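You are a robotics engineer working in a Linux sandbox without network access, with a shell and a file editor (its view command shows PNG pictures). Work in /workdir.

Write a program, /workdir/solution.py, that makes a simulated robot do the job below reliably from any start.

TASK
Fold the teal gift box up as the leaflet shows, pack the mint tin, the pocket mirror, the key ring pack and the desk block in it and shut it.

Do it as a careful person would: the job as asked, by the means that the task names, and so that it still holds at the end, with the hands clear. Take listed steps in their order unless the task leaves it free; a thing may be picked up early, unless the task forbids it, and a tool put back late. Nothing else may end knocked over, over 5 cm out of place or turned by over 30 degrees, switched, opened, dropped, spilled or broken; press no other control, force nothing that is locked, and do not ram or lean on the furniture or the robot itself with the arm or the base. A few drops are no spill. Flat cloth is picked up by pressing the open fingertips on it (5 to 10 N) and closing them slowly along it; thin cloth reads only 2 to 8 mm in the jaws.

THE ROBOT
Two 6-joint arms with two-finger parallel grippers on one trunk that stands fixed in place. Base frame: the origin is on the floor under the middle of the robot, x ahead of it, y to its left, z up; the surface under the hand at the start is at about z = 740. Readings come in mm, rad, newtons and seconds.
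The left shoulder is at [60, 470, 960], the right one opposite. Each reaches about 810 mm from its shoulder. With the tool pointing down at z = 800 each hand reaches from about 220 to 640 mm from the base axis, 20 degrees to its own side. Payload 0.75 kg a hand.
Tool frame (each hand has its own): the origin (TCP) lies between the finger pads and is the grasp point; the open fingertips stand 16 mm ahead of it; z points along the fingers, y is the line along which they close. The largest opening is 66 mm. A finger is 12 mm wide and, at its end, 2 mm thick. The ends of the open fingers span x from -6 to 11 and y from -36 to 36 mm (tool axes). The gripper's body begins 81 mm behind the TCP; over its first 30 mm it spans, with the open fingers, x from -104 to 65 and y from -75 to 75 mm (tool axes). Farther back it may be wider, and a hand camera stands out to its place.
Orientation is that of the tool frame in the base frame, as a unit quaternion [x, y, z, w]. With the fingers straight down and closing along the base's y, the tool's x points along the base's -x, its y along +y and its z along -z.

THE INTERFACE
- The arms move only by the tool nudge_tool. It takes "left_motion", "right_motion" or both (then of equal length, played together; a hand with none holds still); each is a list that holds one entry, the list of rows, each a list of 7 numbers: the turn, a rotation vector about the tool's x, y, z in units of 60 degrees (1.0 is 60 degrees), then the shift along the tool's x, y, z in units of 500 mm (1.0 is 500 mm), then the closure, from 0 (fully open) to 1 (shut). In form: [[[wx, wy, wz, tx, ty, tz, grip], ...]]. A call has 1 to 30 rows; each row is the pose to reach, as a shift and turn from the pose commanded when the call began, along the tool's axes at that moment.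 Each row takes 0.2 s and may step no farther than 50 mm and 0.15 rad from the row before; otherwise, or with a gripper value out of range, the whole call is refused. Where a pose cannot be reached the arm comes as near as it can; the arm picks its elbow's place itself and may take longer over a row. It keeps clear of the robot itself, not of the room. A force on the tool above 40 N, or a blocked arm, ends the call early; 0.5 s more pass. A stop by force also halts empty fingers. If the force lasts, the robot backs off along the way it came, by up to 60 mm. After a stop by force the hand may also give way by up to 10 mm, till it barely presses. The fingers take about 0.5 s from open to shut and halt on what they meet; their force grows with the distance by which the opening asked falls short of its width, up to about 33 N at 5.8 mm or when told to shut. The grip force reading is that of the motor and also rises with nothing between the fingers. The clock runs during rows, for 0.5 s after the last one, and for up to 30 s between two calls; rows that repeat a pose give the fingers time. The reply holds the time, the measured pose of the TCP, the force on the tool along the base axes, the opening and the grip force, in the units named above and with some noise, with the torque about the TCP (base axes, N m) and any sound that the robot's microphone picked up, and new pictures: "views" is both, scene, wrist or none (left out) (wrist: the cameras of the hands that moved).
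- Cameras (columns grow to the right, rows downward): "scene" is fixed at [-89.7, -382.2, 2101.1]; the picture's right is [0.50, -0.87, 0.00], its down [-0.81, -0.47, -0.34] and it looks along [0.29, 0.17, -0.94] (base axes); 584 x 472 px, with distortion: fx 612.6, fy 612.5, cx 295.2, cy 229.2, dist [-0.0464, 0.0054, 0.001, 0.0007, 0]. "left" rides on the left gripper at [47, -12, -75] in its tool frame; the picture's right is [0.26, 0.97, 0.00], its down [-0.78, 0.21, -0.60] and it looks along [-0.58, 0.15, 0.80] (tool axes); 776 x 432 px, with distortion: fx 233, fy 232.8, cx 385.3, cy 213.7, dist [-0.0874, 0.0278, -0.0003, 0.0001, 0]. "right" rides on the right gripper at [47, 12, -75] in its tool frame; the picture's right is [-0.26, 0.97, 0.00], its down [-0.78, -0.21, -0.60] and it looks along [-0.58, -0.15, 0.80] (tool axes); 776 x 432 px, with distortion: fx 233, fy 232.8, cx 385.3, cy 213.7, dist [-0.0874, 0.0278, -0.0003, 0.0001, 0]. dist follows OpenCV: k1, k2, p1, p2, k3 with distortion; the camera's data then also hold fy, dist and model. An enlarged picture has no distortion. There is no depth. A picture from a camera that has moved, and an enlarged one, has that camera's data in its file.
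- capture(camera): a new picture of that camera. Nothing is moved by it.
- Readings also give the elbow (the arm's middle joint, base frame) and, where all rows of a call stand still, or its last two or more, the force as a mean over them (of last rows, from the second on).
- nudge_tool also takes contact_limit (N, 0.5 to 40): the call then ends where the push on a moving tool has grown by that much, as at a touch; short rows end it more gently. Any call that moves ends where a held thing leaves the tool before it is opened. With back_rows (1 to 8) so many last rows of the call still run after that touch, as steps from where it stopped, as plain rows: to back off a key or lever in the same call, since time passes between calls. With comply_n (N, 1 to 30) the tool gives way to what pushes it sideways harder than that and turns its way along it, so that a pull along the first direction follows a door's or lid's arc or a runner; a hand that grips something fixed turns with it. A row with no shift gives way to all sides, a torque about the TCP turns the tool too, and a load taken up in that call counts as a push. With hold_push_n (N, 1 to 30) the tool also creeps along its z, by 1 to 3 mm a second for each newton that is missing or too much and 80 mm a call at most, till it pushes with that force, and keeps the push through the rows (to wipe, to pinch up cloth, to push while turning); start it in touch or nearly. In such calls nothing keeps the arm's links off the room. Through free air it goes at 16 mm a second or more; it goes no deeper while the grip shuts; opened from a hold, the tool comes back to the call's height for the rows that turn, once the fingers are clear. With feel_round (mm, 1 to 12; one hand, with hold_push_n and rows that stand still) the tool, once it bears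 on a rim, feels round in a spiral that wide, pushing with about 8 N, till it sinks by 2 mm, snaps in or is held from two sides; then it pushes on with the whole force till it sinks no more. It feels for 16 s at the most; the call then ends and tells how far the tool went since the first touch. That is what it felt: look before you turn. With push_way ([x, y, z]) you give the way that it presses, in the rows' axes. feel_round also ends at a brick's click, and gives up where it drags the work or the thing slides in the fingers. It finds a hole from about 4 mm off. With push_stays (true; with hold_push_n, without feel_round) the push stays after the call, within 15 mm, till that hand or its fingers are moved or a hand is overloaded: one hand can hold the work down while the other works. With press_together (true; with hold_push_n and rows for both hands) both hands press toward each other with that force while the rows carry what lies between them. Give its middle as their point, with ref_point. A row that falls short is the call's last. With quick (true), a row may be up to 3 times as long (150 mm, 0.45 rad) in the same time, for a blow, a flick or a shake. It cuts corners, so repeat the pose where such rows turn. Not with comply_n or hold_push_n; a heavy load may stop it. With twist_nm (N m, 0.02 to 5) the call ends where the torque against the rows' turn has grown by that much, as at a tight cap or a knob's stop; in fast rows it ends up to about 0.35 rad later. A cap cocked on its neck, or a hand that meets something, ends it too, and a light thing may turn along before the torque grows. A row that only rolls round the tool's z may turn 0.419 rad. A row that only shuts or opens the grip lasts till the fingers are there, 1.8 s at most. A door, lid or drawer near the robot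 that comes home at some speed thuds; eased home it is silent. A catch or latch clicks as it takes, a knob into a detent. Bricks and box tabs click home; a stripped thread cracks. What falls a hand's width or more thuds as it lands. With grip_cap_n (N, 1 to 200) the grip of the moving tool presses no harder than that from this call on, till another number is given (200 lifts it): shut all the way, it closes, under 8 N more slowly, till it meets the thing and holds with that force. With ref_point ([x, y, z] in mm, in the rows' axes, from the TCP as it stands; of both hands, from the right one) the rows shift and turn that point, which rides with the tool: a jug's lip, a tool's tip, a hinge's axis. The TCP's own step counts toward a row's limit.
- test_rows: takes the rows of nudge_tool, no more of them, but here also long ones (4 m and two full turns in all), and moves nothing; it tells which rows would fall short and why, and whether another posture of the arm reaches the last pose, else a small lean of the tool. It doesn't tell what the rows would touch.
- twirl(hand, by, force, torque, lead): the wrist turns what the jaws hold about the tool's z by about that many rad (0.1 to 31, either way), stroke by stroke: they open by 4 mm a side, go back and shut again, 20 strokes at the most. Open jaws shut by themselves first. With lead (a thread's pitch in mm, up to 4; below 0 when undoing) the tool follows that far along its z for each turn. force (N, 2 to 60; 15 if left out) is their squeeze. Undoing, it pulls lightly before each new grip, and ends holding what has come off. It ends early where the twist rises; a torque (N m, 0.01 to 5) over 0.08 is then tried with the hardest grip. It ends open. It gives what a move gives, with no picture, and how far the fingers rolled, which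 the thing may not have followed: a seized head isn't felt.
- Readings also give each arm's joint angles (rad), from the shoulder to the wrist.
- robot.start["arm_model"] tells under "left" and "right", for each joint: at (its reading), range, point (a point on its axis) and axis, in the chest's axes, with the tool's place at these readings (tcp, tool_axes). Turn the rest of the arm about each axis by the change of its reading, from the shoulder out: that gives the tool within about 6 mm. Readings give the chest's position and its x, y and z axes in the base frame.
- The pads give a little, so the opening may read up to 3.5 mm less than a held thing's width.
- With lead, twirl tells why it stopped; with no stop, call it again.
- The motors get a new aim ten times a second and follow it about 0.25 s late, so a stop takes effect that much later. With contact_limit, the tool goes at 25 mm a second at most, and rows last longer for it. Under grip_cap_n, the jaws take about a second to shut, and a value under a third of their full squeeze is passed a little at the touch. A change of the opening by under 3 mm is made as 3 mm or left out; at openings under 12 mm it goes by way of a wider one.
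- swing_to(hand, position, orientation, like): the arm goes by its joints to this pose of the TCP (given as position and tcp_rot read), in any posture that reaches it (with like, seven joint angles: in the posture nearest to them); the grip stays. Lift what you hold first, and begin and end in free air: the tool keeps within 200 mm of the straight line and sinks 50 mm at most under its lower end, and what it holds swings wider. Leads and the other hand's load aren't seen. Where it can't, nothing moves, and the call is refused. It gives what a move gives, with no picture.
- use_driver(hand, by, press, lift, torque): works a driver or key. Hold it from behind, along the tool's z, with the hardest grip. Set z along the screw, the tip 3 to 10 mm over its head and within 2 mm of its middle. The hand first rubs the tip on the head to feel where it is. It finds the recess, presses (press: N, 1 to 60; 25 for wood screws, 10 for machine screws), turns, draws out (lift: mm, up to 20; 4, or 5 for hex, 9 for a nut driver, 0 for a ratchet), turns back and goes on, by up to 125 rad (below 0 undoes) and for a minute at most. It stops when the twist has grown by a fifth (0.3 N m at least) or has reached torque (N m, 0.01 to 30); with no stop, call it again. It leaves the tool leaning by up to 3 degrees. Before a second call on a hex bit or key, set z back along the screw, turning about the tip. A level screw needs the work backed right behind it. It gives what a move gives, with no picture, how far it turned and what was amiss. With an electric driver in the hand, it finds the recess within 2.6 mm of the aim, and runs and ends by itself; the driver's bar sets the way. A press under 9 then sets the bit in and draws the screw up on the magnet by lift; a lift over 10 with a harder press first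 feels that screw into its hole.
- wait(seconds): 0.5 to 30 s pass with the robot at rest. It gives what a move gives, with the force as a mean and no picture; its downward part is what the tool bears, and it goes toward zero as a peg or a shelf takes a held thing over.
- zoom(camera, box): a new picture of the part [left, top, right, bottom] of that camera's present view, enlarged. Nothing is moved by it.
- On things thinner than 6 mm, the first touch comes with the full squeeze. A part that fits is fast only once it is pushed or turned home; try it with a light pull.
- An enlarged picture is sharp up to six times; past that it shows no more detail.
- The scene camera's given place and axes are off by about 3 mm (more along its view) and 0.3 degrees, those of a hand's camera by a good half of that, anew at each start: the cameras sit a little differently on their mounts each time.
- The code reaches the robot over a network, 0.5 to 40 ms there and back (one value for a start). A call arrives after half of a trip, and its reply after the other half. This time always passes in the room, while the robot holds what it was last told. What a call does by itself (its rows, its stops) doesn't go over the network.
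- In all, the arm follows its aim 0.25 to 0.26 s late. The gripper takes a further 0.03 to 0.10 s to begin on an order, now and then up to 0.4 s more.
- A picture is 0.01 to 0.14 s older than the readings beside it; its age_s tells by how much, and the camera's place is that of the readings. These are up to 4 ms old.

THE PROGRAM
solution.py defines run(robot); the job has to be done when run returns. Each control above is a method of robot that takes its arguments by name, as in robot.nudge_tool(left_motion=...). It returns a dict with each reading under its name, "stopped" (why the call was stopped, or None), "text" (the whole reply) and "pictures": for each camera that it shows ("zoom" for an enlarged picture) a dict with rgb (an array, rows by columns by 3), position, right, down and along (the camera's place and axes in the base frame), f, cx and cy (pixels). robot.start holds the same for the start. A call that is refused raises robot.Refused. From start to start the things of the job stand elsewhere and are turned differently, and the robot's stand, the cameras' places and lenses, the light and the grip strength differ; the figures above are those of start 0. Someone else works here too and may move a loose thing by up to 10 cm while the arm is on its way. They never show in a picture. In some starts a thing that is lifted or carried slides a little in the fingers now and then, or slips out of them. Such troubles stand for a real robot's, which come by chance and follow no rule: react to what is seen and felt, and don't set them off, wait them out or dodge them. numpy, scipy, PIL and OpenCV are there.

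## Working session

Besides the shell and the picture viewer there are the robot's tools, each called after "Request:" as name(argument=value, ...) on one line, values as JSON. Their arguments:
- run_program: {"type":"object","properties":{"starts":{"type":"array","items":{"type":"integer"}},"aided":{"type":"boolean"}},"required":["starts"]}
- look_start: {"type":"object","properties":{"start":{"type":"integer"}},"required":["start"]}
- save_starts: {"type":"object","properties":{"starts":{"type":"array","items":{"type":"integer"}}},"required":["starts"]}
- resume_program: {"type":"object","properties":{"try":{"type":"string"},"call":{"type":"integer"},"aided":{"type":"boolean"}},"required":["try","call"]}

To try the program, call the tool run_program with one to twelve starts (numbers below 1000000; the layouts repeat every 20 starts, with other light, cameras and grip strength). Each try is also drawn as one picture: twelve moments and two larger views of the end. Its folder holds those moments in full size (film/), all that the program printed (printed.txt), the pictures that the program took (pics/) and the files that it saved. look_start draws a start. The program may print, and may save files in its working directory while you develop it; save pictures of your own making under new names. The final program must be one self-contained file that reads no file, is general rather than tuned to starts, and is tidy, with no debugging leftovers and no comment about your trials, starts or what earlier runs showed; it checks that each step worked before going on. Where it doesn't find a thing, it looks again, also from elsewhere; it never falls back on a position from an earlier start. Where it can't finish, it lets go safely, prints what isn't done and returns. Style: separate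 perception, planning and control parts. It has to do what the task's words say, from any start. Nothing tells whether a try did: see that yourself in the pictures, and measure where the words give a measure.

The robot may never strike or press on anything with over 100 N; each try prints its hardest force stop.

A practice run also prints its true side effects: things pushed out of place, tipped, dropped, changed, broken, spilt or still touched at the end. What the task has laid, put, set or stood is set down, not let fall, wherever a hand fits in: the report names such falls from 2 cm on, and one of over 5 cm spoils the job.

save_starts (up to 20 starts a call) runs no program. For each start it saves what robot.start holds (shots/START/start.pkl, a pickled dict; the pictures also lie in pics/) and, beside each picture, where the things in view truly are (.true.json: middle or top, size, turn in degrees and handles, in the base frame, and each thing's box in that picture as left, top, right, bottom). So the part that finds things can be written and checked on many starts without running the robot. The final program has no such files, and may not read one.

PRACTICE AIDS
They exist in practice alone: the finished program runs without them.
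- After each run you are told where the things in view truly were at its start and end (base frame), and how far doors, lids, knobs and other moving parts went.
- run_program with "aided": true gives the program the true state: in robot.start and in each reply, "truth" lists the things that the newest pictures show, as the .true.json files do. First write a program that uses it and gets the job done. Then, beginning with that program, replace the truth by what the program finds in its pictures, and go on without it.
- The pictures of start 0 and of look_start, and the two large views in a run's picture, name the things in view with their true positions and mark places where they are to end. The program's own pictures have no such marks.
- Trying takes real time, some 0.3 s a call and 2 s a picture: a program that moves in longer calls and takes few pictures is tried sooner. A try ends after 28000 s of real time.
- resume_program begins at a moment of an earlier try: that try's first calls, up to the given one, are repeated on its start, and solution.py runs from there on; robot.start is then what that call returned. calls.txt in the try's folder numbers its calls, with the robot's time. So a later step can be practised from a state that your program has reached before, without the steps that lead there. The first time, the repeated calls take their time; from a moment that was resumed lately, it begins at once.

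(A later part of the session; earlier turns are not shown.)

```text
truly, at the end (base frame, mm): teal gift box middle [335.0, -125.0, 741.0], turned -170.0 degrees; teal gift box inside top [335.0, -127.0, 743.0], turned -170.0 degrees; teal gift box back wall middle [352.0, -226.0, 767.0], turned to 88.6 degrees (shut 90.0, open 0.0); white printed t-shirt middle [436.0, 416.0, 764.0], its own corners (two of the hem, then the upper outer ends) [[429.0, 445.0, 741.0], [417.0, 423.0, 741.0], [459.0, 366.0, 741.0], [356.0, 432.0, 747.0]], the middle of its top edge [497.0, 416.0, 750.0], 23% lying open; teal gift box lid middle [336.0, -131.0, 788.0], turned to 93.3 degrees (shut 90.0, open 0.0); teal gift box right lid wing middle [247.0, -144.0, 768.0], turned to 95.9 degrees (shut 90.0, open 0.0); teal gift box right side middle [239.0, -142.0, 767.0], turned to 89.8 degrees (shut 90.0, open 0.0); order tray middle [388.0, 163.0, 744.0], turned 136.0 degrees; teal gift box left lid wing middle [424.0, -113.0, 768.0], turned to 94.3 degrees (shut 90.0, open 0.0); teal gift box left side middle [430.0, -108.0, 767.0], turned to 89.8 degrees (shut 90.0, open 0.0); teal gift box wall top middle [317.0, -28.0, 791.0], turned to 91.3 degrees (shut 90.0, open 0.0); teal gift box right front ear middle [251.0, -40.0, 767.0], turned to 89.6 degrees (shut 90.0, open 0.0); teal gift box lid flap middle [319.0, -36.0, 764.0], turned to 86.6 degrees (shut 90.0, open 0.0); teal gift box inner wall middle [318.0, -32.0, 767.0], turned to 87.9 degrees (shut 90.0, open 0.0); teal gift box front wall middle [317.0, -25.0, 767.0], turned to 89.4 degrees (shut 90.0, open 0.0); gift box leaflet middle [696.0, -235.0, 873.0], turned -82.0 degrees
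truly, parts that move: teal gift box front wall turns from 90 (shut) to 0 (open) degrees: -0 at the start, -0.1 to 90.8 on the way, 89.4 at the end; teal gift box left front ear turns from 90 (shut) to 0 (open) degrees: -0 at the start, -28.4 to 140 on the way, 89.6 at the end; teal gift box left side turns from 90 (shut) to 0 (open) degrees: 0 at the start, 0 to 148.3 on the way, 89.8 at the end; teal gift box wall top turns from 90 (shut) to 0 (open) degrees: -0 at the start, -0.3 to 93.7 on the way, 91.3 at the end; teal gift box inner wall turns from 90 (shut) to 0 (open) degrees: 0 at the start, 0 to 122.7 on the way, 87.9 at the end; teal gift box right front ear turns from 90 (shut) to 0 (open) degrees: -0 at the start, -43.7 to 146.4 on the way, 89.6 at the end; teal gift box right side turns from 90 (shut) to 0 (open) degrees: 0 at the start, 0 to 150.2 on the way, 89.8 at the end; teal gift box left back ear turns from 90 (shut) to 0 (open) degrees: 0 at the start, -29 to 172 on the way, 96.9 at the end

start 29: the program ran to its end; ended at 1624 s after 836 calls; force stops 0; side effects: none; picture: runs/070_start29/film.png
truly, at the start (base frame, mm): teal gift box middle [290.0, -250.0, 741.0], turned -162.0 degrees; mint tin middle [298.0, 160.0, 752.0], turned -87.0 degrees; teal gift box inside top [290.0, -252.0, 743.0], turned -162.0 degrees; pocket mirror middle [402.0, 80.0, 752.0], turned -70.0 degrees; key ring pack middle [400.0, 162.0, 752.0], turned -93.0 degrees; desk block middle [298.0, 80.0, 752.0], turned -94.0 degrees; order tray middle [350.0, 120.0, 744.0], turned -90.0 degrees; teal gift box left side middle [406.0, -213.0, 741.0], turned to 0.0 degrees (shut 90.0, open 0.0); gift box leaflet middle [642.0, -272.0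, 873.0], turned -97.0 degrees; teal gift box left back ear middle [443.0, -334.0, 741.0], turned to 0.0 degrees (shut 90.0, open 0.0); teal gift box back wall middle [328.0, -371.0, 741.0], turned to -0.0 degrees (shut 90.0, open 0.0); teal gift box left front ear middle [367.0, -92.0, 741.0], turned to -0.0 degrees (shut 90.0, open 0.0); teal gift box inner wall middle [234.0, -75.0, 741.0], turned to 0.0 degrees (shut 90.0, open 0.0); teal gift box wall top middle [243.0, -102.0, 741.0], turned to -0.0 degrees (shut 90.0, open 0.0); teal gift box left lid wing middle [472.0, -456.0, 741.0], turned to 0.0 degrees (shut 90.0, open 0.0); teal gift box front wall middle [251.0, -129.0, 741.0], turned to -0.0 degrees (shut 90.0, open 0.0)
truly, at the end (base frame, mm): teal gift box middle [330.0, -126.0, 741.0], turned -170.0 degrees; teal gift box inside top [331.0, -128.0, 743.0], turned -170.0 degrees; teal gift box back wall middle [348.0, -227.0, 767.0], turned to 88.6 degrees (shut 90.0, open 0.0); white printed t-shirt middle [436.0, 415.0, 764.0], its own corners (two of the hem, then the upper outer ends) [[429.0, 445.0, 741.0], [417.0, 423.0, 741.0], [460.0, 366.0, 741.0], [356.0, 431.0, 747.0]], the middle of its top edge [497.0, 416.0, 750.0], 23% lying open; teal gift box lid middle [331.0, -132.0, 788.0], turned to 93.3 degrees (shut 90.0, open 0.0); teal gift box right lid wing middle [241.0, -145.0, 768.0], turned to 92.9 degrees (shut 90.0, open 0.0); teal gift box right side middle [235.0, -143.0, 767.0], turned to 89.8 degrees (shut 90.0, open 0.0); order tray middle [350.0, 120.0, 744.0], turned -90.0 degrees; teal gift box left lid wing middle [421.0, -114.0, 768.0], turned to 92.3 degrees (shut 90.0, open 0.0); teal gift box left side middle [425.0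, -109.0, 767.0], turned to 89.7 degrees (shut 90.0, open 0.0); teal gift box wall top middle [313.0, -29.0, 791.0], turned to 91.3 degrees (shut 90.0, open 0.0); teal gift box lid flap middle [315.0, -37.0, 764.0], turned to 86.6 degrees (shut 90.0, open 0.0); teal gift box inner wall middle [314.0, -33.0, 767.0], turned to 87.9 degrees (shut 90.0, open 0.0); teal gift box front wall middle [313.0, -26.0, 767.0], turned to 89.4 degrees (shut 90.0, open 0.0); gift box leaflet middle [642.0, -272.0, 873.0], turned -97.0 degrees
truly, parts that move: teal gift box left side turns from 90 (shut) to 0 (open) degrees: 0 at the start, 0 to 151 on the way, 89.7 at the end; teal gift box left back ear turns from 90 (shut) to 0 (open) degrees: 0 at the start, -39.1 to 165 on the way, 96.7 at the end; teal gift box back wall turns from 90 (shut) to 0 (open) degrees: -0 at the start, -1.2 to 90.9 on the way, 88.6 at the end; teal gift box left front ear turns from 90 (shut) to 0 (open) degrees: -0 at the start, -38.6 to 134.6 on the way, 89.6 at the end; teal gift box inner wall turns from 90 (shut) to 0 (open) degrees: 0 at the start, 0 to 120.4 on the way, 87.9 at the end; teal gift box wall top turns from 90 (shut) to 0 (open) degrees: -0 at the start, -0.3 to 93 on the way, 91.3 at the end; teal gift box left lid wing turns from 90 (shut) to 0 (open) degrees: 0 at the start, 0 to 158 on the way, 92.3 at the end; teal gift box front wall turns from 90 (shut) to 0 (open) degrees: -0 at the start, -0.1 to 90.5 on the way, 89.4 at the end

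start 30: the program ran to its end; ended at 1768 s after 894 calls; force stops 0; side effects: none; picture: runs/070_start30/film.png
truly, at the start (base frame, mm): teal gift box middle [406.0, -191.0, 741.0], turned 162.0 degrees; mint tin middle [429.0, 176.0, 752.0], turned -10.0 degrees; teal gift box inside top [405.0, -192.0, 743.0], turned 162.0 degrees; pocket mirror middle [531.0, 258.0, 752.0], turned 7.0 degrees; key ring pack middle [451.0, 276.0, 752.0], turned -16.0 degrees; desk block middle [507.0, 157.0, 752.0], turned -17.0 degrees; order tray middle [480.0, 217.0, 744.0], turned -13.0 degrees; teal gift box right front ear middle [329.0, -32.0, 741.0], turned to -0.0 degrees (shut 90.0, open 0.0); teal gift box front wall middle [445.0, -70.0, 741.0], turned to -0.0 degrees (shut 90.0, open 0.0); teal gift box wall top middle [454.0, -43.0, 741.0], turned to -0.0 degrees (shut 90.0, open 0.0); teal gift box right side middle [290.0, -153.0, 741.0], turned to 0.0 degrees (shut 90.0, open 0.0); teal gift box inner wall middle [462.0, -17.0, 741.0], turned to 0.0 degrees (shut 90.0, open 0.0); white printed t-shirt middle [536.0, 465.0, 764.0], its own corners (two of the hem, then the upper outer ends) [[529.0, 495.0, 741.0], [517.0, 473.0, 741.0], [560.0, 416.0, 741.0], [456.0, 481.0, 747.0]], the middle of its top edge [597.0, 466.0, 750.0], 23% lying open; teal gift box left front ear middle [561.0, -107.0, 741.0], turned to -0.0 degrees (shut 90.0, open 0.0); teal gift box right back ear middle [251.0, -273.0, 741.0], turned to 0.0 degrees (shut 90.0, open 0.0); teal gift box left side middle [521.0, -228.0, 741.0], turned to 0.0 degrees (shut 90.0, open 0.0)
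truly, at the end (base frame, mm): teal gift box middle [326.0, -123.0, 741.0], turned -169.0 degrees; teal gift box inside top [327.0, -125.0, 743.0], turned -169.0 degrees; teal gift box back wall middle [346.0, -224.0, 767.0], turned to 88.6 degrees (shut 90.0, open 0.0); teal gift box lid middle [328.0, -129.0, 788.0], turned to 93.4 degrees (shut 90.0, open 0.0); teal gift box right lid wing middle [237.0, -144.0, 768.0], turned to 90.9 degrees (shut 90.0, open 0.0); teal gift box right side middle [232.0, -141.0, 767.0], turned to 89.8 degrees (shut 90.0, open 0.0); order tray middle [477.0, 217.0, 744.0], turned -14.0 degrees; teal gift box left lid wing middle [415.0, -110.0, 769.0], turned to 97.8 degrees (shut 90.0, open 0.0); teal gift box left side middle [421.0, -105.0, 767.0], turned to 89.7 degrees (shut 90.0, open 0.0); white printed t-shirt middle [536.0, 465.0, 764.0], its own corners (two of the hem, then the upper outer ends) [[529.0, 495.0, 741.0], [517.0, 473.0, 741.0], [560.0, 416.0, 741.0], [456.0, 481.0, 747.0]], the middle of its top edge [597.0, 466.0, 750.0], 23% lying open; teal gift box wall top middle [308.0, -26.0, 792.0], turned to 87.0 degrees (shut 90.0, open 0.0); teal gift box right front ear middle [242.0, -39.0, 767.0], turned to 89.6 degrees (shut 90.0, open 0.0); teal gift box lid flap middle [309.0, -34.0, 764.0], turned to 86.6 degrees (shut 90.0, open 0.0); teal gift box inner wall middle [309.0, -30.0, 767.0], turned to 92.1 degrees (shut 90.0, open 0.0); teal gift box front wall middle [307.0, -23.0, 767.0], turned to 89.4 degrees (shut 90.0, open 0.0)
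truly, parts that move: teal gift box right front ear turns from 90 (shut) to 0 (open) degrees: -0 at the start, -56.8 to 144.9 on the way, 89.6 at the end; teal gift box front wall turns from 90 (shut) to 0 (open) degrees: -0 at the start, -0.6 to 90.6 on the way, 89.4 at the end; teal gift box wall top turns from 90 (shut) to 0 (open) degrees: -0 at the start, -1.1 to 91.1 on the way, 87 at the end; teal gift box right side turns from 90 (shut) to 0 (open) degrees: 0 at the start, 0 to 153.6 on the way, 89.8 at the end; teal gift box inner wall turns from 90 (shut) to 0 (open) degrees: 0 at the start, 0 to 125.5 on the way, 92.1 at the end; teal gift box left front ear turns from 90 (shut) to 0 (open) degrees: -0 at the start, -33.4 to 135.7 on the way, 89.6 at the end; teal gift box right back ear turns from 90 (shut) to 0 (open) degrees: 0 at the start, -56.7 to 171.7 on the way, 97.8 at the end; teal gift box left side turns from 90 (shut) to 0 (open) degrees: 0 at the start, 0 to 148 on the way, 89.7 at the end

start 32: the program ran to its end; ended at 1466 s after 736 calls; force stops 0; side effects: none; picture: runs/070_start32/film.png
truly, at the start (base frame, mm): teal gift box middle [363.0, -277.0, 741.0], turned 180.0 degrees; mint tin middle [422.0, 84.0, 752.0], turned 98.0 degrees; teal gift box inside top [363.0, -278.0, 743.0], turned 180.0 degrees; pocket mirror middle [312.0, 155.0, 752.0], turned 115.0 degrees; key ring pack middle [320.0, 74.0, 752.0], turned 92.0 degrees; desk block middle [415.0, 164.0, 752.0], turned 91.0 degrees; teal gift box wall top middle [363.0, -121.0, 741.0], turned to -0.0 degrees (shut 90.0, open 0.0); teal gift box inner wall middle [363.0, -93.0, 741.0], turned to 0.0 degrees (shut 90.0, open 0.0);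 teal gift box front wall middle [363.0, -150.0, 741.0], turned to -0.0 degrees (shut 90.0, open 0.0); teal gift box right front ear middle [241.0, -149.0, 741.0], turned to -0.0 degrees (shut 90.0, open 0.0); order tray middle [367.0, 120.0, 744.0], turned 95.0 degrees; teal gift box left front ear middle [484.0, -149.0, 741.0], turned to -0.0 degrees (shut 90.0, open 0.0); teal gift box right side middle [241.0, -276.0, 741.0], turned to 0.0 degrees (shut 90.0, open 0.0); teal gift box left side middle [484.0, -277.0, 741.0], turned to 0.0 degrees (shut 90.0, open 0.0); white printed t-shirt middle [436.0, 365.0, 764.0], its own corners (two of the hem, then the upper outer ends) [[429.0, 395.0, 741.0], [417.0, 373.0, 741.0], [460.0, 316.0, 741.0], [356.0, 381.0, 747.0]], the middle of its top edge [497.0, 366.0, 750.0], 23% lying open; teal gift box back wall middle [362.0, -403.0, 741.0], turned to -0.0 degrees (shut 90.0, open 0.0)
truly, at the end (base frame, mm): teal gift box middle [331.0, -124.0, 741.0], turned -171.0 degrees; teal gift box inside top [331.0, -126.0, 743.0], turned -171.0 degrees; teal gift box right back ear middle [277.0, -228.0, 767.0], turned to 98.1 degrees (shut 90.0, open 0.0); teal gift box back wall middle [347.0, -225.0, 767.0], turned to 88.7 degrees (shut 90.0, open 0.0); white printed t-shirt middle [436.0, 365.0, 764.0], its own corners (two of the hem, then the upper outer ends) [[429.0, 395.0, 741.0], [417.0, 373.0, 741.0], [460.0, 316.0, 741.0], [356.0, 381.0, 747.0]], the middle of its top edge [497.0, 366.0, 750.0], 23% lying open; teal gift box lid middle [332.0, -130.0, 788.0], turned to 93.3 degrees (shut 90.0, open 0.0); teal gift box right lid wing middle [242.0, -142.0, 768.0], turned to 95.9 degrees (shut 90.0, open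 0.0); teal gift box right side middle [235.0, -139.0, 767.0], turned to 89.8 degrees (shut 90.0, open 0.0); order tray middle [368.0, 116.0, 744.0], turned 95.0 degrees; teal gift box left lid wing middle [421.0, -114.0, 768.0], turned to 93.7 degrees (shut 90.0, open 0.0); teal gift box left side middle [426.0, -109.0, 767.0], turned to 89.8 degrees (shut 90.0, open 0.0); teal gift box wall top middle [315.0, -27.0, 791.0], turned to 90.6 degrees (shut 90.0, open 0.0); teal gift box right front ear middle [249.0, -38.0, 767.0], turned to 89.6 degrees (shut 90.0, open 0.0); teal gift box lid flap middle [317.0, -35.0, 764.0], turned to 86.7 degrees (shut 90.0, open 0.0); teal gift box inner wall middle [316.0, -31.0, 767.0], turned to 88.6 degrees (shut 90.0, open 0.0); teal gift box front wall middle [315.0, -24.0, 767.0], turned to 89.4 degrees (shut 90.0, open 0.0)
truly, parts that move: teal gift box wall top turns from 90 (shut) to 0 (open) degrees: -0 at the start, -0.2 to 93.1 on the way, 90.6 at the end; teal gift box inner wall turns from 90 (shut) to 0 (open) degrees: 0 at the start, 0 to 123.9 on the way, 88.6 at the end; teal gift box front wall turns from 90 (shut) to 0 (open) degrees: -0 at the start, -0.1 to 90.6 on the way, 89.4 at the end; teal gift box right front ear turns from 90 (shut) to 0 (open) degrees: -0 at the start, -53 to 148 on the way, 89.6 at the end; teal gift box left front ear turns from 90 (shut) to 0 (open) degrees: -0 at the start, -31.6 to 137.6 on the way, 89.6 at the end; teal gift box right side turns from 90 (shut) to 0 (open) degrees: 0 at the start, 0 to 153 on the way, 89.8 at the end; teal gift box left side turns from 90 (shut) to 0 (open) degrees: 0 at the start, 0 to 149.1 on the way, 89.8 at the end; teal gift box back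 wall turns from 90 (shut) to 0 (open) degrees: -0 at the start, -0.8 to 90.8 on the way, 88.7 at the end

start 33: the program ran to its end; ended at 1667 s after 846 calls; force stops 2, the hardest at 40 N; side effects: none; picture: runs/070_start33/film.png
truly, at the start (base frame, mm): teal gift box middle [417.0, -102.0, 741.0], turned 159.0 degrees; mint tin middle [398.0, 260.0, 752.0], turned -87.0 degrees; teal gift box inside top [416.0, -104.0, 743.0], turned 159.0 degrees; pocket mirror middle [502.0, 180.0, 752.0], turned -70.0 degrees; key ring pack middle [500.0, 262.0, 752.0], turned -93.0 degrees; desk block middle [398.0, 180.0, 752.0], turned -94.0 degrees; order tray middle [450.0, 220.0, 744.0], turned -90.0 degrees; teal gift box right side middle [303.0, -59.0, 741.0], turned to 0.0 degrees (shut 90.0, open 0.0); teal gift box right front ear middle [349.0, 60.0, 741.0], turned to -0.0 degrees (shut 90.0, open 0.0); teal gift box front wall middle [462.0, 17.0, 741.0], turned to -0.0 degrees (shut 90.0, open 0.0); teal gift box right back ear middle [259.0, -177.0, 741.0], turned to 0.0 degrees (shut 90.0, open 0.0); teal gift box wall top middle [472.0, 43.0, 741.0], turned to -0.0 degrees (shut 90.0, open 0.0); teal gift box back wall middle [372.0, -220.0, 741.0], turned to -0.0 degrees (shut 90.0, open 0.0); teal gift box inner wall middle [482.0, 69.0, 741.0], turned to 0.0 degrees (shut 90.0, open 0.0); teal gift box left side middle [531.0, -145.0, 741.0], turned to 0.0 degrees (shut 90.0, open 0.0); teal gift box left front ear middle [576.0, -26.0, 741.0], turned to -0.0 degrees (shut 90.0, open 0.0)
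truly, at the end (base frame, mm): teal gift box middle [328.0, -117.0, 741.0], turned -169.0 degrees; teal gift box inside top [328.0, -119.0, 743.0], turned -169.0 degrees; teal gift box right back ear middle [277.0, -222.0, 767.0], turned to 100.5 degrees (shut 90.0, open 0.0); teal gift box back wall middle [347.0, -218.0, 767.0], turned to 88.9 degrees (shut 90.0, open 0.0); teal gift box lid middle [329.0, -123.0, 788.0], turned to 93.0 degrees (shut 90.0, open 0.0); teal gift box right lid wing middle [238.0, -138.0, 768.0], turned to 91.2 degrees (shut 90.0, open 0.0); teal gift box right side middle [233.0, -136.0, 767.0], turned to 89.9 degrees (shut 90.0, open 0.0); order tray middle [454.0, 220.0, 744.0], turned -91.0 degrees; teal gift box left lid wing middle [416.0, -104.0, 768.0], turned to 96.6 degrees (shut 90.0, open 0.0); teal gift box left side middle [422.0, -99.0, 767.0], turned to 89.7 degrees (shut 90.0, open 0.0); teal gift box wall top middle [309.0, -21.0, 791.0], turned to 90.6 degrees (shut 90.0, open 0.0); teal gift box right front ear middle [243.0, -34.0, 767.0], turned to 89.6 degrees (shut 90.0, open 0.0); teal gift box lid flap middle [310.0, -28.0, 764.0], turned to 87.0 degrees (shut 90.0, open 0.0); teal gift box inner wall middle [310.0, -24.0, 767.0], turned to 88.6 degrees (shut 90.0, open 0.0); white printed t-shirt middle [536.0, 516.0, 764.0], its own corners (two of the hem, then the upper outer ends) [[529.0, 545.0, 741.0], [517.0, 523.0, 741.0], [559.0, 466.0, 741.0], [456.0, 532.0, 747.0]], the middle of its top edge [597.0, 516.0, 750.0], 23% lying open; teal gift box front wall middle [308.0, -17.0, 767.0], turned to 89.4 degrees (shut 90.0, open 0.0)
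truly, parts that move: teal gift box right side turns from 90 (shut) to 0 (open) degrees: 0 at the start, 0 to 149.5 on the way, 89.9 at the end; teal gift box right front ear turns from 90 (shut) to 0 (open) degrees: -0 at the start, -40.3 to 140.2 on the way, 89.6 at the end; teal gift box front wall turns from 90 (shut) to 0 (open) degrees: -0 at the start, -0.2 to 90.8 on the way, 89.4 at the end; teal gift box right back ear turns from 90 (shut) to 0 (open) degrees: 0 at the start, -40.2 to 172 on the way, 100.5 at the end; teal gift box wall top turns from 90 (shut) to 0 (open) degrees: -0 at the start, -0.1 to 93.1 on the way, 90.6 at the end; teal gift box back wall turns from 90 (shut) to 0 (open) degrees: -0 at the start, -1.4 to 90.9 on the way, 88.9 at the end; teal gift box inner wall turns from 90 (shut) to 0 (open) degrees: 0 at the start, 0 to 123.4 on the way, 88.6 at the end; teal gift box left side turns from 90 (shut) to 0 (open) degrees: 0 at the start, 0 to 154 on the way, 89.7 at the end

start 37: the program ran to its end; ended at 1594 s after 813 calls; force stops 3, the hardest at 43 N; side effects: none; picture: runs/070_start37/film.png
truly, at the start (base frame, mm): teal gift box middle [373.0, -258.0, 741.0], turned -179.0 degrees; mint tin middle [383.0, 142.0, 752.0], turned -105.0 degrees; teal gift box inside top [373.0, -260.0, 743.0], turned -179.0 degrees; pocket mirror middle [457.0, 33.0, 752.0], turned -88.0 degrees; key ring pack middle [481.0, 112.0, 752.0], turned -111.0 degrees; desk block middle [358.0, 65.0, 752.0], turned -112.0 degrees; order tray middle [420.0, 87.0, 744.0], turned -108.0 degrees; teal gift box front wall middle [370.0, -132.0, 741.0], turned to -0.0 degrees (shut 90.0, open 0.0); teal gift box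 left side middle [495.0, -255.0, 741.0], turned to 0.0 degrees (shut 90.0, open 0.0); teal gift box inner wall middle [368.0, -75.0, 741.0], turned to 0.0 degrees (shut 90.0, open 0.0); teal gift box wall top middle [369.0, -103.0, 741.0], turned to -0.0 degrees (shut 90.0, open 0.0); teal gift box right side middle [251.0, -261.0, 741.0], turned to 0.0 degrees (shut 90.0, open 0.0); teal gift box left front ear middle [491.0, -128.0, 741.0], turned to -0.0 degrees (shut 90.0, open 0.0); teal gift box back wall middle [376.0, -385.0, 741.0], turned to -0.0 degrees (shut 90.0, open 0.0); teal gift box right front ear middle [248.0, -134.0, 741.0], turned to -0.0 degrees (shut 90.0, open 0.0); teal gift box left back ear middle [498.0, -381.0, 741.0], turned to 0.0 degrees (shut 90.0, open 0.0)
truly, at the end (base frame, mm): teal gift box middle [325.0, -125.0, 741.0], turned -170.0 degrees; teal gift box inside top [325.0, -127.0, 743.0], turned -170.0 degrees; teal gift box back wall middle [343.0, -226.0, 767.0], turned to 88.7 degrees (shut 90.0, open 0.0); teal gift box lid middle [326.0, -131.0, 788.0], turned to 93.3 degrees (shut 90.0, open 0.0); teal gift box right lid wing middle [236.0, -144.0, 768.0], turned to 94.3 degrees (shut 90.0, open 0.0); white printed t-shirt middle [486.0, 365.0, 764.0], its own corners (two of the hem, then the upper outer ends) [[479.0, 395.0, 741.0], [467.0, 373.0, 741.0], [510.0, 316.0, 741.0], [406.0, 381.0, 747.0]], the middle of its top edge [547.0, 366.0, 750.0], 23% lying open; teal gift box right side middle [230.0, -142.0, 767.0], turned to 89.8 degrees (shut 90.0, open 0.0); teal gift box left lid wing middle [415.0, -113.0, 768.0], turned to 94.3 degrees (shut 90.0, open 0.0); teal gift box left side middle [420.0,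 -109.0, 767.0], turned to 89.8 degrees (shut 90.0, open 0.0); teal gift box wall top middle [308.0, -28.0, 792.0], turned to 89.5 degrees (shut 90.0, open 0.0); teal gift box lid flap middle [309.0, -36.0, 764.0], turned to 86.7 degrees (shut 90.0, open 0.0); teal gift box right front ear middle [242.0, -40.0, 767.0], turned to 89.6 degrees (shut 90.0, open 0.0); teal gift box inner wall middle [308.0, -32.0, 767.0], turned to 89.7 degrees (shut 90.0, open 0.0); order tray middle [421.0, 88.0, 744.0], turned -108.0 degrees; teal gift box front wall middle [307.0, -25.0, 767.0], turned to 89.4 degrees (shut 90.0, open 0.0); gift box leaflet middle [708.0, -277.0, 873.0], turned -81.0 degrees
truly, parts that move: teal gift box front wall turns from 90 (shut) to 0 (open) degrees: -0 at the start, -0.1 to 91.6 on the way, 89.4 at the end; teal gift box left side turns from 90 (shut) to 0 (open) degrees: 0 at the start, 0 to 145.9 on the way, 89.8 at the end; teal gift box inner wall turns from 90 (shut) to 0 (open) degrees: 0 at the start, 0 to 123.4 on the way, 89.7 at the end; teal gift box wall top turns from 90 (shut) to 0 (open) degrees: -0 at the start, -0.2 to 91.9 on the way, 89.5 at the end; teal gift box right side turns from 90 (shut) to 0 (open) degrees: 0 at the start, 0 to 150.6 on the way, 89.8 at the end; teal gift box left front ear turns from 90 (shut) to 0 (open) degrees: -0 at the start, -22.6 to 136.4 on the way, 89.6 at the end; teal gift box back wall turns from 90 (shut) to 0 (open) degrees: -0 at the start, -0.6 to 90.9 on the way, 88.7 at the end; teal gift box right front ear turns from 90 (shut) to 0 (open) degrees: -0 at the start, -35.7 to 146.5 on the way, 89.6 at the end

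start 40: the program ran to its end; ended at 1548 s after 791 calls; force stops 2, the hardest at 45 N; side effects: none; picture: runs/070_start40/film.png
truly, at the start (base frame, mm): teal gift box middle [296.0, -215.0, 741.0], turned -175.0 degrees; mint tin middle [404.0, 89.0, 752.0], turned 54.0 degrees; teal gift box inside top [296.0, -216.0, 743.0], turned -175.0 degrees; pocket mirror middle [372.0, 216.0, 752.0], turned 71.0 degrees; key ring pack middle [323.0, 151.0, 752.0], turned 48.0 degrees; desk block middle [453.0, 151.0, 752.0], turned 47.0 degrees; order tray middle [388.0, 152.0, 744.0], turned 51.0 degrees; teal gift box inner wall middle [280.0, -32.0, 741.0], turned to 0.0 degrees (shut 90.0, open 0.0); teal gift box front wall middle [285.0, -88.0, 741.0], turned to -0.0 degrees (shut 90.0, open 0.0); teal gift box wall top middle [283.0, -60.0, 741.0], turned to -0.0 degrees (shut 90.0, open 0.0); teal gift box left front ear middle [406.0, -77.0, 741.0], turned to -0.0 degrees (shut 90.0, open 0.0); teal gift box left side middle [417.0, -204.0, 741.0], turned to 0.0 degrees (shut 90.0, open 0.0); teal gift box right front ear middle [164.0, -98.0, 741.0], turned to -0.0 degrees (shut 90.0, open 0.0); teal gift box right side middle [175.0, -225.0, 741.0], turned to 0.0 degrees (shut 90.0, open 0.0); teal gift box back wall middle [307.0, -341.0, 741.0], turned to -0.0 degrees (shut 90.0, open 0.0); white printed t-shirt middle [436.0, 416.0, 764.0], its own corners (two of the hem, then the upper outer ends) [[429.0, 445.0, 741.0], [417.0, 423.0, 741.0], [459.0, 366.0, 741.0], [356.0, 432.0, 747.0]], the middle of its top edge [497.0, 416.0, 750.0], 23% lying open
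truly, at the end (base frame, mm): teal gift box middle [325.0, -135.0, 741.0], turned -170.0 degrees; teal gift box inside top [325.0, -136.0, 743.0], turned -170.0 degrees; teal gift box back wall middle [342.0, -235.0, 767.0], turned to 88.9 degrees (shut 90.0, open 0.0); white printed t-shirt middle [436.0, 416.0, 764.0], its own corners (two of the hem, then the upper outer ends) [[429.0, 445.0, 741.0], [417.0, 423.0, 741.0], [459.0, 366.0, 741.0], [356.0, 432.0, 747.0]], the middle of its top edge [497.0, 416.0, 750.0], 23% lying open; teal gift box lid middle [326.0, -141.0, 788.0], turned to 93.1 degrees (shut 90.0, open 0.0); teal gift box right lid wing middle [235.0, -153.0, 768.0], turned to 90.7 degrees (shut 90.0, open 0.0); teal gift box right side middle [230.0, -151.0, 767.0], turned to 89.8 degrees (shut 90.0, open 0.0); order tray middle [388.0, 151.0, 744.0], turned 51.0 degrees; teal gift box left lid wing middle [414.0, -123.0, 768.0], turned to 97.1 degrees (shut 90.0, open 0.0); teal gift box left side middle [420.0, -119.0, 767.0], turned to 89.8 degrees (shut 90.0, open 0.0); teal gift box wall top middle [309.0, -38.0, 791.0], turned to 92.6 degrees (shut 90.0, open 0.0); teal gift box lid flap middle [310.0, -45.0, 764.0], turned to 86.9 degrees (shut 90.0, open 0.0); teal gift box inner wall middle [309.0, -41.0, 767.0], turned to 86.6 degrees (shut 90.0, open 0.0); teal gift box front wall middle [308.0, -34.0, 767.0], turned to 89.4 degrees (shut 90.0, open 0.0); gift box leaflet middle [687.0, -216.0, 873.0], turned -82.0 degrees
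truly, parts that move: teal gift box inner wall turns from 90 (shut) to 0 (open) degrees: 0 at the start, 0 to 123.1 on the way, 86.6 at the end; teal gift box front wall turns from 90 (shut) to 0 (open) degrees: -0 at the start, -0.1 to 90.6 on the way, 89.4 at the end; teal gift box wall top turns from 90 (shut) to 0 (open) degrees: -0 at the start, -0.3 to 94.4 on the way, 92.6 at the end; teal gift box left front ear turns from 90 (shut) to 0 (open) degrees: -0 at the start, -41.1 to 136.4 on the way, 89.6 at the end; teal gift box left side turns from 90 (shut) to 0 (open) degrees: 0 at the start, 0 to 149.9 on the way, 89.8 at the end; teal gift box right front ear turns from 90 (shut) to 0 (open) degrees: -0 at the start, -42.1 to 147.5 on the way, 89.6 at the end; teal gift box right side turns from 90 (shut) to 0 (open) degrees: 0 at the start, 0 to 150 on the way, 89.8 at the end; teal gift box back wall turns from 90 (shut) to 0 (open) degrees: -0 at the start, -0.9 to 90.9 on the way, 88.9 at the end

start 41: the program ran to its end; ended at 1598 s after 809 calls; force stops 0; side effects: none; picture: runs/070_start41/film.png
truly, at the start (base frame, mm): teal gift box middle [315.0, -196.0, 741.0], turned 167.0 degrees; mint tin middle [298.0, 160.0, 752.0], turned -87.0 degrees; teal gift box inside top [315.0, -198.0, 743.0], turned 167.0 degrees; pocket mirror middle [402.0, 80.0, 752.0], turned -70.0 degrees; key ring pack middle [400.0, 162.0, 752.0], turned -93.0 degrees; desk block middle [298.0, 80.0, 752.0], turned -94.0 degrees; order tray middle [350.0, 120.0, 744.0], turned -90.0 degrees; teal gift box left side middle [434.0, -224.0, 741.0], turned to 0.0 degrees (shut 90.0, open 0.0); teal gift box inner wall middle [356.0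, -18.0, 741.0], turned to 0.0 degrees (shut 90.0, open 0.0); teal gift box back wall middle [287.0, -320.0, 741.0], turned to -0.0 degrees (shut 90.0, open 0.0); teal gift box wall top middle [350.0, -45.0, 741.0], turned to -0.0 degrees (shut 90.0, open 0.0); teal gift box left back ear middle [405.0, -346.0, 741.0], turned to 0.0 degrees (shut 90.0, open 0.0); teal gift box front wall middle [344.0, -73.0, 741.0], turned to -0.0 degrees (shut 90.0, open 0.0); gift box leaflet middle [620.0, -192.0, 873.0], turned -89.0 degrees; teal gift box left front ear middle [462.0, -99.0, 741.0], turned to -0.0 degrees (shut 90.0, open 0.0); teal gift box right side middle [197.0, -169.0, 741.0], turned to 0.0 degrees (shut 90.0, open 0.0)
truly, at the end (base frame, mm): teal gift box middle [325.0, -131.0, 741.0], turned -169.0 degrees; teal gift box inside top [325.0, -133.0, 743.0], turned -169.0 degrees; teal gift box back wall middle [345.0, -231.0, 767.0], turned to 88.6 degrees (shut 90.0, open 0.0); white printed t-shirt middle [436.0, 415.0, 764.0], its own corners (two of the hem, then the upper outer ends) [[429.0, 445.0, 741.0], [417.0, 423.0, 741.0], [460.0, 366.0, 741.0], [356.0, 431.0, 747.0]], the middle of its top edge [497.0, 416.0, 750.0], 23% lying open; teal gift box lid middle [326.0, -137.0, 788.0], turned to 93.4 degrees (shut 90.0, open 0.0); teal gift box right lid wing middle [235.0, -152.0, 768.0], turned to 90.9 degrees (shut 90.0, open 0.0); teal gift box right side middle [230.0, -150.0, 767.0], turned to 89.8 degrees (shut 90.0, open 0.0); order tray middle [349.0, 124.0, 744.0], turned -90.0 degrees; teal gift box left lid wing middle [414.0, -117.0, 768.0], turned to 94.6 degrees (shut 90.0, open 0.0); teal gift box left side middle [419.0,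 -112.0, 767.0], turned to 89.8 degrees (shut 90.0, open 0.0); teal gift box wall top middle [305.0, -34.0, 791.0], turned to 92.1 degrees (shut 90.0, open 0.0); teal gift box right front ear middle [239.0, -48.0, 767.0], turned to 89.6 degrees (shut 90.0, open 0.0); teal gift box lid flap middle [307.0, -42.0, 764.0], turned to 86.5 degrees (shut 90.0, open 0.0); teal gift box inner wall middle [306.0, -38.0, 767.0], turned to 87.1 degrees (shut 90.0, open 0.0); teal gift box front wall middle [305.0, -31.0, 767.0], turned to 89.4 degrees (shut 90.0, open 0.0); gift box leaflet middle [622.0, -191.0, 873.0], turned -89.0 degrees
truly, parts that move: teal gift box left side turns from 90 (shut) to 0 (open) degrees: 0 at the start, 0 to 156.3 on the way, 89.8 at the end; teal gift box inner wall turns from 90 (shut) to 0 (open) degrees: 0 at the start, -0.1 to 122.7 on the way, 87.1 at the end; teal gift box back wall turns from 90 (shut) to 0 (open) degrees: -0 at the start, -0.5 to 90.9 on the way, 88.6 at the end; teal gift box wall top turns from 90 (shut) to 0 (open) degrees: -0 at the start, -0.4 to 94.2 on the way, 92.1 at the end; teal gift box left back ear turns from 90 (shut) to 0 (open) degrees: 0 at the start, -63.9 to 169.9 on the way, 97.6 at the end; teal gift box front wall turns from 90 (shut) to 0 (open) degrees: -0 at the start, -0.1 to 90.6 on the way, 89.4 at the end; teal gift box left front ear turns from 90 (shut) to 0 (open) degrees: -0 at the start, -64 to 137.5 on the way, 89.6 at the end; teal gift box right side turns from 90 (shut) to 0 (open) degrees: 0 at the start, 0 to 153.2 on the way, 89.8 at the end

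start 43: the program ran to its end; ended at 1617 s after 826 calls; force stops 1, the hardest at 40 N; side effects: none; picture: runs/070_start43/film.png
truly, at the start (base frame, mm): teal gift box middle [319.0, -169.0, 741.0], turned 170.0 degrees; mint tin middle [348.0, 263.0, 752.0], turned -100.0 degrees; teal gift box inside top [319.0, -171.0, 743.0], turned 170.0 degrees; pocket mirror middle [431.0, 161.0, 752.0], turned -83.0 degrees; key ring pack middle [448.0, 242.0, 752.0], turned -106.0 degrees; desk block middle [330.0, 185.0, 752.0], turned -107.0 degrees; teal gift box front wall middle [340.0, -44.0, 741.0], turned to -0.0 degrees (shut 90.0, open 0.0); teal gift box wall top middle [345.0, -16.0, 741.0], turned to -0.0 degrees (shut 90.0, open 0.0); teal gift box inner wall middle [349.0, 12.0, 741.0], turned to 0.0 degrees (shut 90.0, open 0.0); teal gift box left front ear middle [460.0, -64.0, 741.0], turned to -0.0 degrees (shut 90.0, open 0.0); teal gift box right front ear middle [220.0, -23.0, 741.0], turned to -0.0 degrees (shut 90.0, open 0.0); teal gift box left side middle [439.0, -189.0, 741.0], turned to 0.0 degrees (shut 90.0, open 0.0); teal gift box right side middle [199.0, -148.0, 741.0], turned to 0.0 degrees (shut 90.0, open 0.0); order tray middle [390.0, 212.0, 744.0], turned -103.0 degrees; teal gift box back wall middle [298.0, -294.0, 741.0], turned to -0.0 degrees (shut 90.0, open 0.0); gift box leaflet middle [619.0, -211.0, 873.0], turned -88.0 degrees
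truly, at the end (base frame, mm): teal gift box middle [326.0, -131.0, 741.0], turned -170.0 degrees; teal gift box inside top [326.0, -132.0, 743.0], turned -170.0 degrees; teal gift box back wall middle [344.0, -231.0, 767.0], turned to 88.7 degrees (shut 90.0, open 0.0); teal gift box lid middle [327.0, -137.0, 788.0], turned to 93.2 degrees (shut 90.0, open 0.0); order tray middle [387.0, 208.0, 744.0], turned -104.0 degrees; teal gift box right lid wing middle [237.0, -150.0, 768.0], turned to 91.4 degrees (shut 90.0, open 0.0); teal gift box right side middle [231.0, -148.0, 767.0], turned to 89.7 degrees (shut 90.0, open 0.0); white printed t-shirt middle [436.0, 466.0, 764.0], its own corners (two of the hem, then the upper outer ends) [[429.0, 495.0, 741.0], [417.0, 473.0, 741.0], [459.0, 416.0, 741.0], [356.0, 482.0, 747.0]], the middle of its top edge [497.0, 466.0, 750.0], 23% lying open; teal gift box left lid wing middle [416.0, -118.0, 768.0], turned to 94.0 degrees (shut 90.0, open 0.0); teal gift box left side middle [421.0, -114.0, 767.0], turned to 89.8 degrees (shut 90.0, open 0.0); teal gift box wall top middle [309.0, -34.0, 792.0], turned to 88.8 degrees (shut 90.0, open 0.0); teal gift box right front ear middle [243.0, -46.0, 767.0], turned to 89.6 degrees (shut 90.0, open 0.0); teal gift box lid flap middle [310.0, -41.0, 764.0], turned to 86.7 degrees (shut 90.0, open 0.0); teal gift box inner wall middle [310.0, -37.0, 767.0], turned to 90.4 degrees (shut 90.0, open 0.0); teal gift box front wall middle [308.0, -30.0, 767.0], turned to 89.4 degrees (shut 90.0, open 0.0); gift box leaflet middle [629.0, -209.0, 873.0], turned -90.0 degrees
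truly, parts that move: teal gift box front wall turns from 90 (shut) to 0 (open) degrees: -0 at the start, -0.1 to 90.6 on the way, 89.4 at the end; teal gift box wall top turns from 90 (shut) to 0 (open) degrees: -0 at the start, -0.1 to 91.2 on the way, 88.8 at the end; teal gift box inner wall turns from 90 (shut) to 0 (open) degrees: 0 at the start, 0 to 122.5 on the way, 90.4 at the end; teal gift box left front ear turns from 90 (shut) to 0 (open) degrees: -0 at the start, -59.5 to 136.4 on the way, 89.6 at the end; teal gift box right front ear turns from 90 (shut) to 0 (open) degrees: -0 at the start, -51 to 146.5 on the way, 89.6 at the end; teal gift box left side turns from 90 (shut) to 0 (open) degrees: 0 at the start, 0 to 155.1 on the way, 89.8 at the end; teal gift box right side turns from 90 (shut) to 0 (open) degrees: 0 at the start, 0 to 152.4 on the way, 89.7 at the end; teal gift box back wall turns from 90 (shut) to 0 (open) degrees: -0 at the start, -1.7 to 90.8 on the way, 88.7 at the end

start 56: the program ran to its end; ended at 1456 s after 739 calls; force stops 3, the hardest at 40 N; side effects: none; picture: runs/070_start56/film.png
truly, at the start (base frame, mm): teal gift box middle [347.0, -155.0, 741.0], turned 168.0 degrees; mint tin middle [359.0, 266.0, 752.0], turned -170.0 degrees; teal gift box inside top [347.0, -157.0, 743.0], turned 168.0 degrees; pocket mirror middle [292.0, 153.0, 752.0], turned -153.0 degrees; key ring pack middle [373.0, 165.0, 752.0], turned -176.0 degrees; desk block middle [280.0, 256.0, 752.0], turned -177.0 degrees; teal gift box right side middle [228.0, -129.0, 741.0], turned to 0.0 degrees (shut 90.0, open 0.0); teal gift box right front ear middle [255.0, -5.0, 741.0], turned to -0.0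 degrees (shut 90.0, open 0.0); teal gift box front wall middle [374.0, -31.0, 741.0], turned to -0.0 degrees (shut 90.0, open 0.0); teal gift box wall top middle [379.0, -3.0, 741.0], turned to -0.0 degrees (shut 90.0, open 0.0); teal gift box inner wall middle [385.0, 24.0, 741.0], turned to 0.0 degrees (shut 90.0, open 0.0); white printed t-shirt middle [436.0, 466.0, 764.0], its own corners (two of the hem, then the upper outer ends) [[429.0, 495.0, 741.0], [417.0, 473.0, 741.0], [459.0, 416.0, 741.0], [356.0, 482.0, 747.0]], the middle of its top edge [497.0, 466.0, 750.0], 23% lying open; order tray middle [326.0, 209.0, 744.0], turned -173.0 degrees; teal gift box right back ear middle [202.0, -253.0, 741.0], turned to 0.0 degrees (shut 90.0, open 0.0); teal gift box back wall middle [320.0, -279.0, 741.0], turned to -0.0 degrees (shut 90.0, open 0.0); teal gift box left side middle [466.0, -180.0, 741.0], turned to 0.0 degrees (shut 90.0, open 0.0)
truly, at the end (base frame, mm): teal gift box inside top [330.0, -128.0, 743.0], turned -169.0 degrees; teal gift box right back ear middle [280.0, -231.0, 767.0], turned to 98.5 degrees (shut 90.0, open 0.0); teal gift box back wall middle [349.0, -226.0, 767.0], turned to 88.7 degrees (shut 90.0, open 0.0); order tray middle [320.0, 209.0, 744.0], turned -173.0 degrees; teal gift box lid middle [331.0, -132.0, 788.0], turned to 93.3 degrees (shut 90.0, open 0.0); teal gift box right lid wing middle [241.0, -146.0, 768.0], turned to 93.0 degrees (shut 90.0, open 0.0); teal gift box right side middle [235.0, -144.0, 767.0], turned to 89.8 degrees (shut 90.0, open 0.0); white printed t-shirt middle [436.0, 466.0, 764.0], its own corners (two of the hem, then the upper outer ends) [[429.0, 495.0, 741.0], [417.0, 473.0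, 741.0], [459.0, 416.0, 741.0], [356.0, 482.0, 747.0]], the middle of its top edge [497.0, 466.0, 750.0], 23% lying open; teal gift box left lid wing middle [420.0, -112.0, 768.0], turned to 94.2 degrees (shut 90.0, open 0.0); teal gift box left side middle [425.0, -108.0, 767.0], turned to 89.8 degrees (shut 90.0, open 0.0); teal gift box wall top middle [312.0, -29.0, 791.0], turned to 91.1 degrees (shut 90.0, open 0.0); teal gift box lid flap middle [313.0, -37.0, 764.0], turned to 86.7 degrees (shut 90.0, open 0.0); teal gift box inner wall middle [312.0, -33.0, 767.0], turned to 88.1 degrees (shut 90.0, open 0.0); teal gift box front wall middle [311.0, -26.0, 767.0], turned to 89.4 degrees (shut 90.0, open 0.0); gift box leaflet middle [651.0, -248.0, 873.0], turned -83.0 degrees
truly, parts that move: teal gift box right side turns from 90 (shut) to 0 (open) degrees: 0 at the start, 0 to 156.5 on the way, 89.8 at the end; teal gift box right front ear turns from 90 (shut) to 0 (open) degrees: -0 at the start, -66.5 to 146.3 on the way, 89.6 at the end; teal gift box front wall turns from 90 (shut) to 0 (open) degrees: -0 at the start, -0.1 to 90.6 on the way, 89.4 at the end; teal gift box wall top turns from 90 (shut) to 0 (open) degrees: -0 at the start, -0.1 to 95 on the way, 91.1 at the end; teal gift box inner wall turns from 90 (shut) to 0 (open) degrees: 0 at the start, 0 to 122.8 on the way, 88.1 at the end; teal gift box right back ear turns from 90 (shut) to 0 (open) degrees: 0 at the start, -66.5 to 171.1 on the way, 98.5 at the end; teal gift box back wall turns from 90 (shut) to 0 (open) degrees: -0 at the start, -1.8 to 90.9 on the way, 88.7 at the end; teal gift box left side turns from 90 (shut) to 0 (open) degrees: 0 at the start, 0 to 148.7 on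 the way, 89.8 at the end
```

```bash
cd /workdir && grep -E 'FAILED|DONE' runs/070_start*/out.txt | cut -c1-120; grep -H STOP runs/070_start*/out.txt | sed 's/runs.070_//; s/.out.txt//' | cut -c1-170; for d in runs/070_start*; do echo $d; grep 'packed?' $d/out.txt | tail -1 | cut -c1-220; done
```

```text
runs/070_start24/out.txt:DONE
runs/070_start26/out.txt:DONE
runs/070_start27/out.txt:DONE
runs/070_start29/out.txt:DONE
runs/070_start30/out.txt:DONE
runs/070_start32/out.txt:DONE
runs/070_start33/out.txt:DONE
runs/070_start37/out.txt:DONE
runs/070_start40/out.txt:DONE
runs/070_start41/out.txt:DONE
runs/070_start43/out.txt:DONE
runs/070_start56/out.txt:DONE
start26:  STOP c129 ['fold_flap', 'fold_over', 'dev_move'] stopped in row 4 (right hand): the force on the tool passed 
start26:  STOP c578 ['fold_flap', 'pinch_and_roll', 'dev_move'] stopped in row 9 (right hand): the force on the tool passed 
start27:  STOP c650 ['pack', 'transfer'] the desk block is not in the fingers
start29:  STOP c221 ['fold_flap', 'fold_over', 'dev_move'] stopped (right hand): the held thing left the tool; the comm
start29:  STOP c685 ['raise_back', 'lift_lid'] the lid has sunk back
start30:  STOP c821 ['pack', 'transfer', 'dev_move'] stopped in row 5 (left hand): the held thing left the tool; 
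start33:  STOP c227 ['fold_flap', 'fold_over', 'dev_move'] stopped in row 7 (right hand): the force on the tool passed 
start33:  STOP c625 ['fold_flap', 'pinch_and_roll', 'dev_move'] stopped in row 9 (right hand): the force on the tool passed 
start33:  STOP c695 ['raise_back', 'lift_lid'] the lid has sunk back
start37:  STOP c99 ['fold_flap', 'pinch_and_roll', 'dev_move'] stopped in row 20 (right hand): the force on the tool passed
start37:  STOP c144 ['fold_flap', 'pry', 'dev_move'] stopped in row 7 (right hand): the force on the tool passed 
start37:  STOP c492 ['fold_flap', 'fold_over', 'dev_move'] stopped in row 4 (right hand): the force on the tool passed 
start40:  STOP c167 ['fold_flap', 'pry', 'dev_move'] stopped in row 3 (right hand): the force on the tool passed 
start40:  STOP c192 ['fold_flap', 'fold_over', 'dev_move'] stopped (right hand): the held thing left the tool; the comm
start40:  STOP c599 ['fold_flap', 'pinch_and_roll', 'dev_move'] stopped in row 9 (right hand): the force on the tool passed 
start41:  STOP c708 ['pack', 'transfer', 'travel'] stopped in row 10 (left hand): the held thing left the tool;
start43:  STOP c608 ['fold_flap', 'pinch_and_roll', 'dev_move'] stopped in row 10 (right hand): the force on the tool passed
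start43:  STOP c710 ['pack', 'transfer'] the pocket mirror is not in the fingers
start56:  STOP c65 ['fold_flap', 'pry', 'dev_move'] stopped in row 2 (right hand): the force on the tool passed 
start56:  STOP c92 ['fold_flap', 'pinch_and_roll', 'dev_move'] stopped in row 7 (right hand): the force on the tool passed 
start56:  STOP c303 ['fold_flap', 'pinch_and_roll', 'dev_move'] stopped in row 6 (right hand): the force on the tool passed 
runs/070_start24
   packed? pock 0.70 [-33 24] true [-34 25 11]   packed? desk 0.37 [40 31] true [38 31 11]   packed? mint 0.50 [-38 -48] true [-41 -48 11]   packed? key  0.40 [41 -49] true [39 -44 11]
runs/070_start26
   packed? pock 0.81 [-34 22] true [-35 23 11]   packed? desk 0.40 [37 28] true [38 28 11]   packed? mint 0.53 [-39 -48] true [-39 -49 11]   packed? key  0.41 [40 -52] true [39 -47 11]
runs/070_start27
   packed? pock 0.85 [-33 22] true [-34 22 11]   packed? desk 0.61 [37 30] true [36 30 11]   packed? mint 0.82 [-40 -47] true [-40 -46 11]   packed? key  0.56 [39 -29] true [39 -43 11]
runs/070_start29
   packed? pock 0.78 [-32 28] true [-31 29 11]   packed? desk 0.39 [36 29] true [38 28 11]   packed? mint 0.53 [-40 -49] true [-40 -48 11]   packed? key  0.40 [37 -47] true [38 -41 11]
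runs/070_start30
   packed? pock 0.82 [-34 25] true [-36 26 11]   packed? desk 0.45 [37 27] true [37 28 11]   packed? mint 0.48 [-40 -49] true [-42 -48 11]   packed? key  0.46 [40 -35] true [39 -36 11]
runs/070_start32
   packed? pock 0.78 [-32 25] true [-32 26 11]   packed? desk 0.61 [37 26] true [37 28 11]   packed? mint 0.78 [-39 -51] true [-39 -51 11]   packed? key  0.65 [39 -40] true [39 -46 11]
runs/070_start33
   packed? pock 0.78 [-31 23] true [-31 24 11]   packed? desk 0.38 [40 27] true [40 28 11]   packed? mint 0.49 [-38 -46] true [-38 -46 11]   packed? key  0.39 [37 -48] true [38 -41 11]
runs/070_start37
   packed? pock 0.82 [-35 28] true [-37 28 11]   packed? desk 0.63 [40 29] true [39 28 11]   packed? mint 0.54 [-39 -43] true [-42 -45 11]   packed? key  0.62 [42 -30] true [40 -36 11]
runs/070_start40
   packed? pock 0.80 [-33 22] true [-34 23 11]   packed? desk 0.69 [38 28] true [38 29 11]   packed? mint 0.82 [-39 -50] true [-39 -50 11]   packed? key  0.64 [36 -38] true [37 -43 11]
runs/070_start41
   packed? pock 0.80 [-34 23] true [-34 24 11]   packed? desk 0.76 [33 24] true [32 24 11]   packed? mint 0.80 [-39 -48] true [-39 -47 11]   packed? key  0.56 [41 -42] true [40 -42 11]
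runs/070_start43
   packed? pock 0.73 [-33 20] true [-35 22 11]   packed? desk 0.38 [37 30] true [37 31 11]   packed? mint 0.50 [-38 -50] true [-39 -49 11]   packed? key  0.40 [54 -39] true [40 -38 11]
runs/070_start56
   packed? pock 0.75 [-35 24] true [-36 26 11]   packed? desk 0.38 [39 29] true [38 29 11]   packed? mint 0.53 [-44 -51] true [-44 -50 11]   packed? key  0.40 [35 -45] true [33 -39 11]
```

```bash
cd /workdir && for d in runs/070_start*; do echo -n "${d#runs/070_} "; sed -n '/CKPT pack/,$p' $d/out.txt | grep sweep | awk '{print $3,$4,$5}' | sed 's/bw=//; s/ l=/,/; s/ lf=/,/; s/ \[.*//' | tr '\n' ' '; echo; done
mkdir -p dev/keep && cp -r src dev/keep/src_070
```

```text
start24 40,19 40,19 48,19 91,44 91,62,70 91,72,70 91,72,106 90,82,99 90,82,95 90,88,92 89,93,87 89,93,87 89,93,87 
start26 39,16,70 39,16,70 48,16 91,40 91,59,70 90,72,70 90,72,104 90,82,99 90,82,95 89,89,91 89,93,87 88,93,87 88,93,87 
start27 36,8,77 36,8,77 53,9 91,40 91,61,77 91,71,77 91,71,105 90,80,102 90,81,96 90,87,93 89,93,87 89,93,87 89,93,87 
start29 38,6,64 38,6,64 57,7 91,43 91,62,64 91,71,64 91,71,106 91,80,103 90,80,95 90,88,91 89,93,87 89,93,87 89,93,87 
start30 38,10,70 38,10,70 54,10 91,41 91,61,70 91,71,70 91,70,102 91,80,102 91,80,96 90,86,93 89,93,87 88,93,87 88,93,87 
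start32 38,13,70 38,13,70 50,13 91,41 91,61,70 90,72,70 90,72,107 89,81,104 89,82,94 89,88,92 89,92,88 88,93,87 88,93,87 
start33 36,5,61 36,5,61 55,6 91,37 91,60,61 91,70,61 91,70,106 91,80,104 90,81,96 90,87,93 89,93,87 89,93,87 89,93,87 
start37 35,6,70 33,6,70 54,8 91,42 91,64,70 91,73,70 91,73,103 90,83,94 89,84,94 89,90,90 89,93,87 89,93,87 89,93,87 
start40 39,17 39,17 50,17 91,42 91,63,70 90,72,70 91,72,106 90,80,102 91,81,95 90,87,92 89,93,87 89,93,87 89,93,87 
start41 38,15,68 38,15,68 49,16 91,44 91,60,68 92,71,68 91,71,105 91,80,98 91,81,95 91,87,92 89,93,86 88,93,86 88,93,86 
start43 39,20 39,20 48,20 91,43 91,62,71 91,73,70 91,73,107 91,80,101 90,81,95 90,88,92 89,93,87 89,93,87 89,93,87 
start56 42,22 42,22 46,22 91,46 91,62,70 91,73,70 91,73,105 89,82,99 90,83,94 90,89,91 89,93,87 89,93,87 89,93,87 
```

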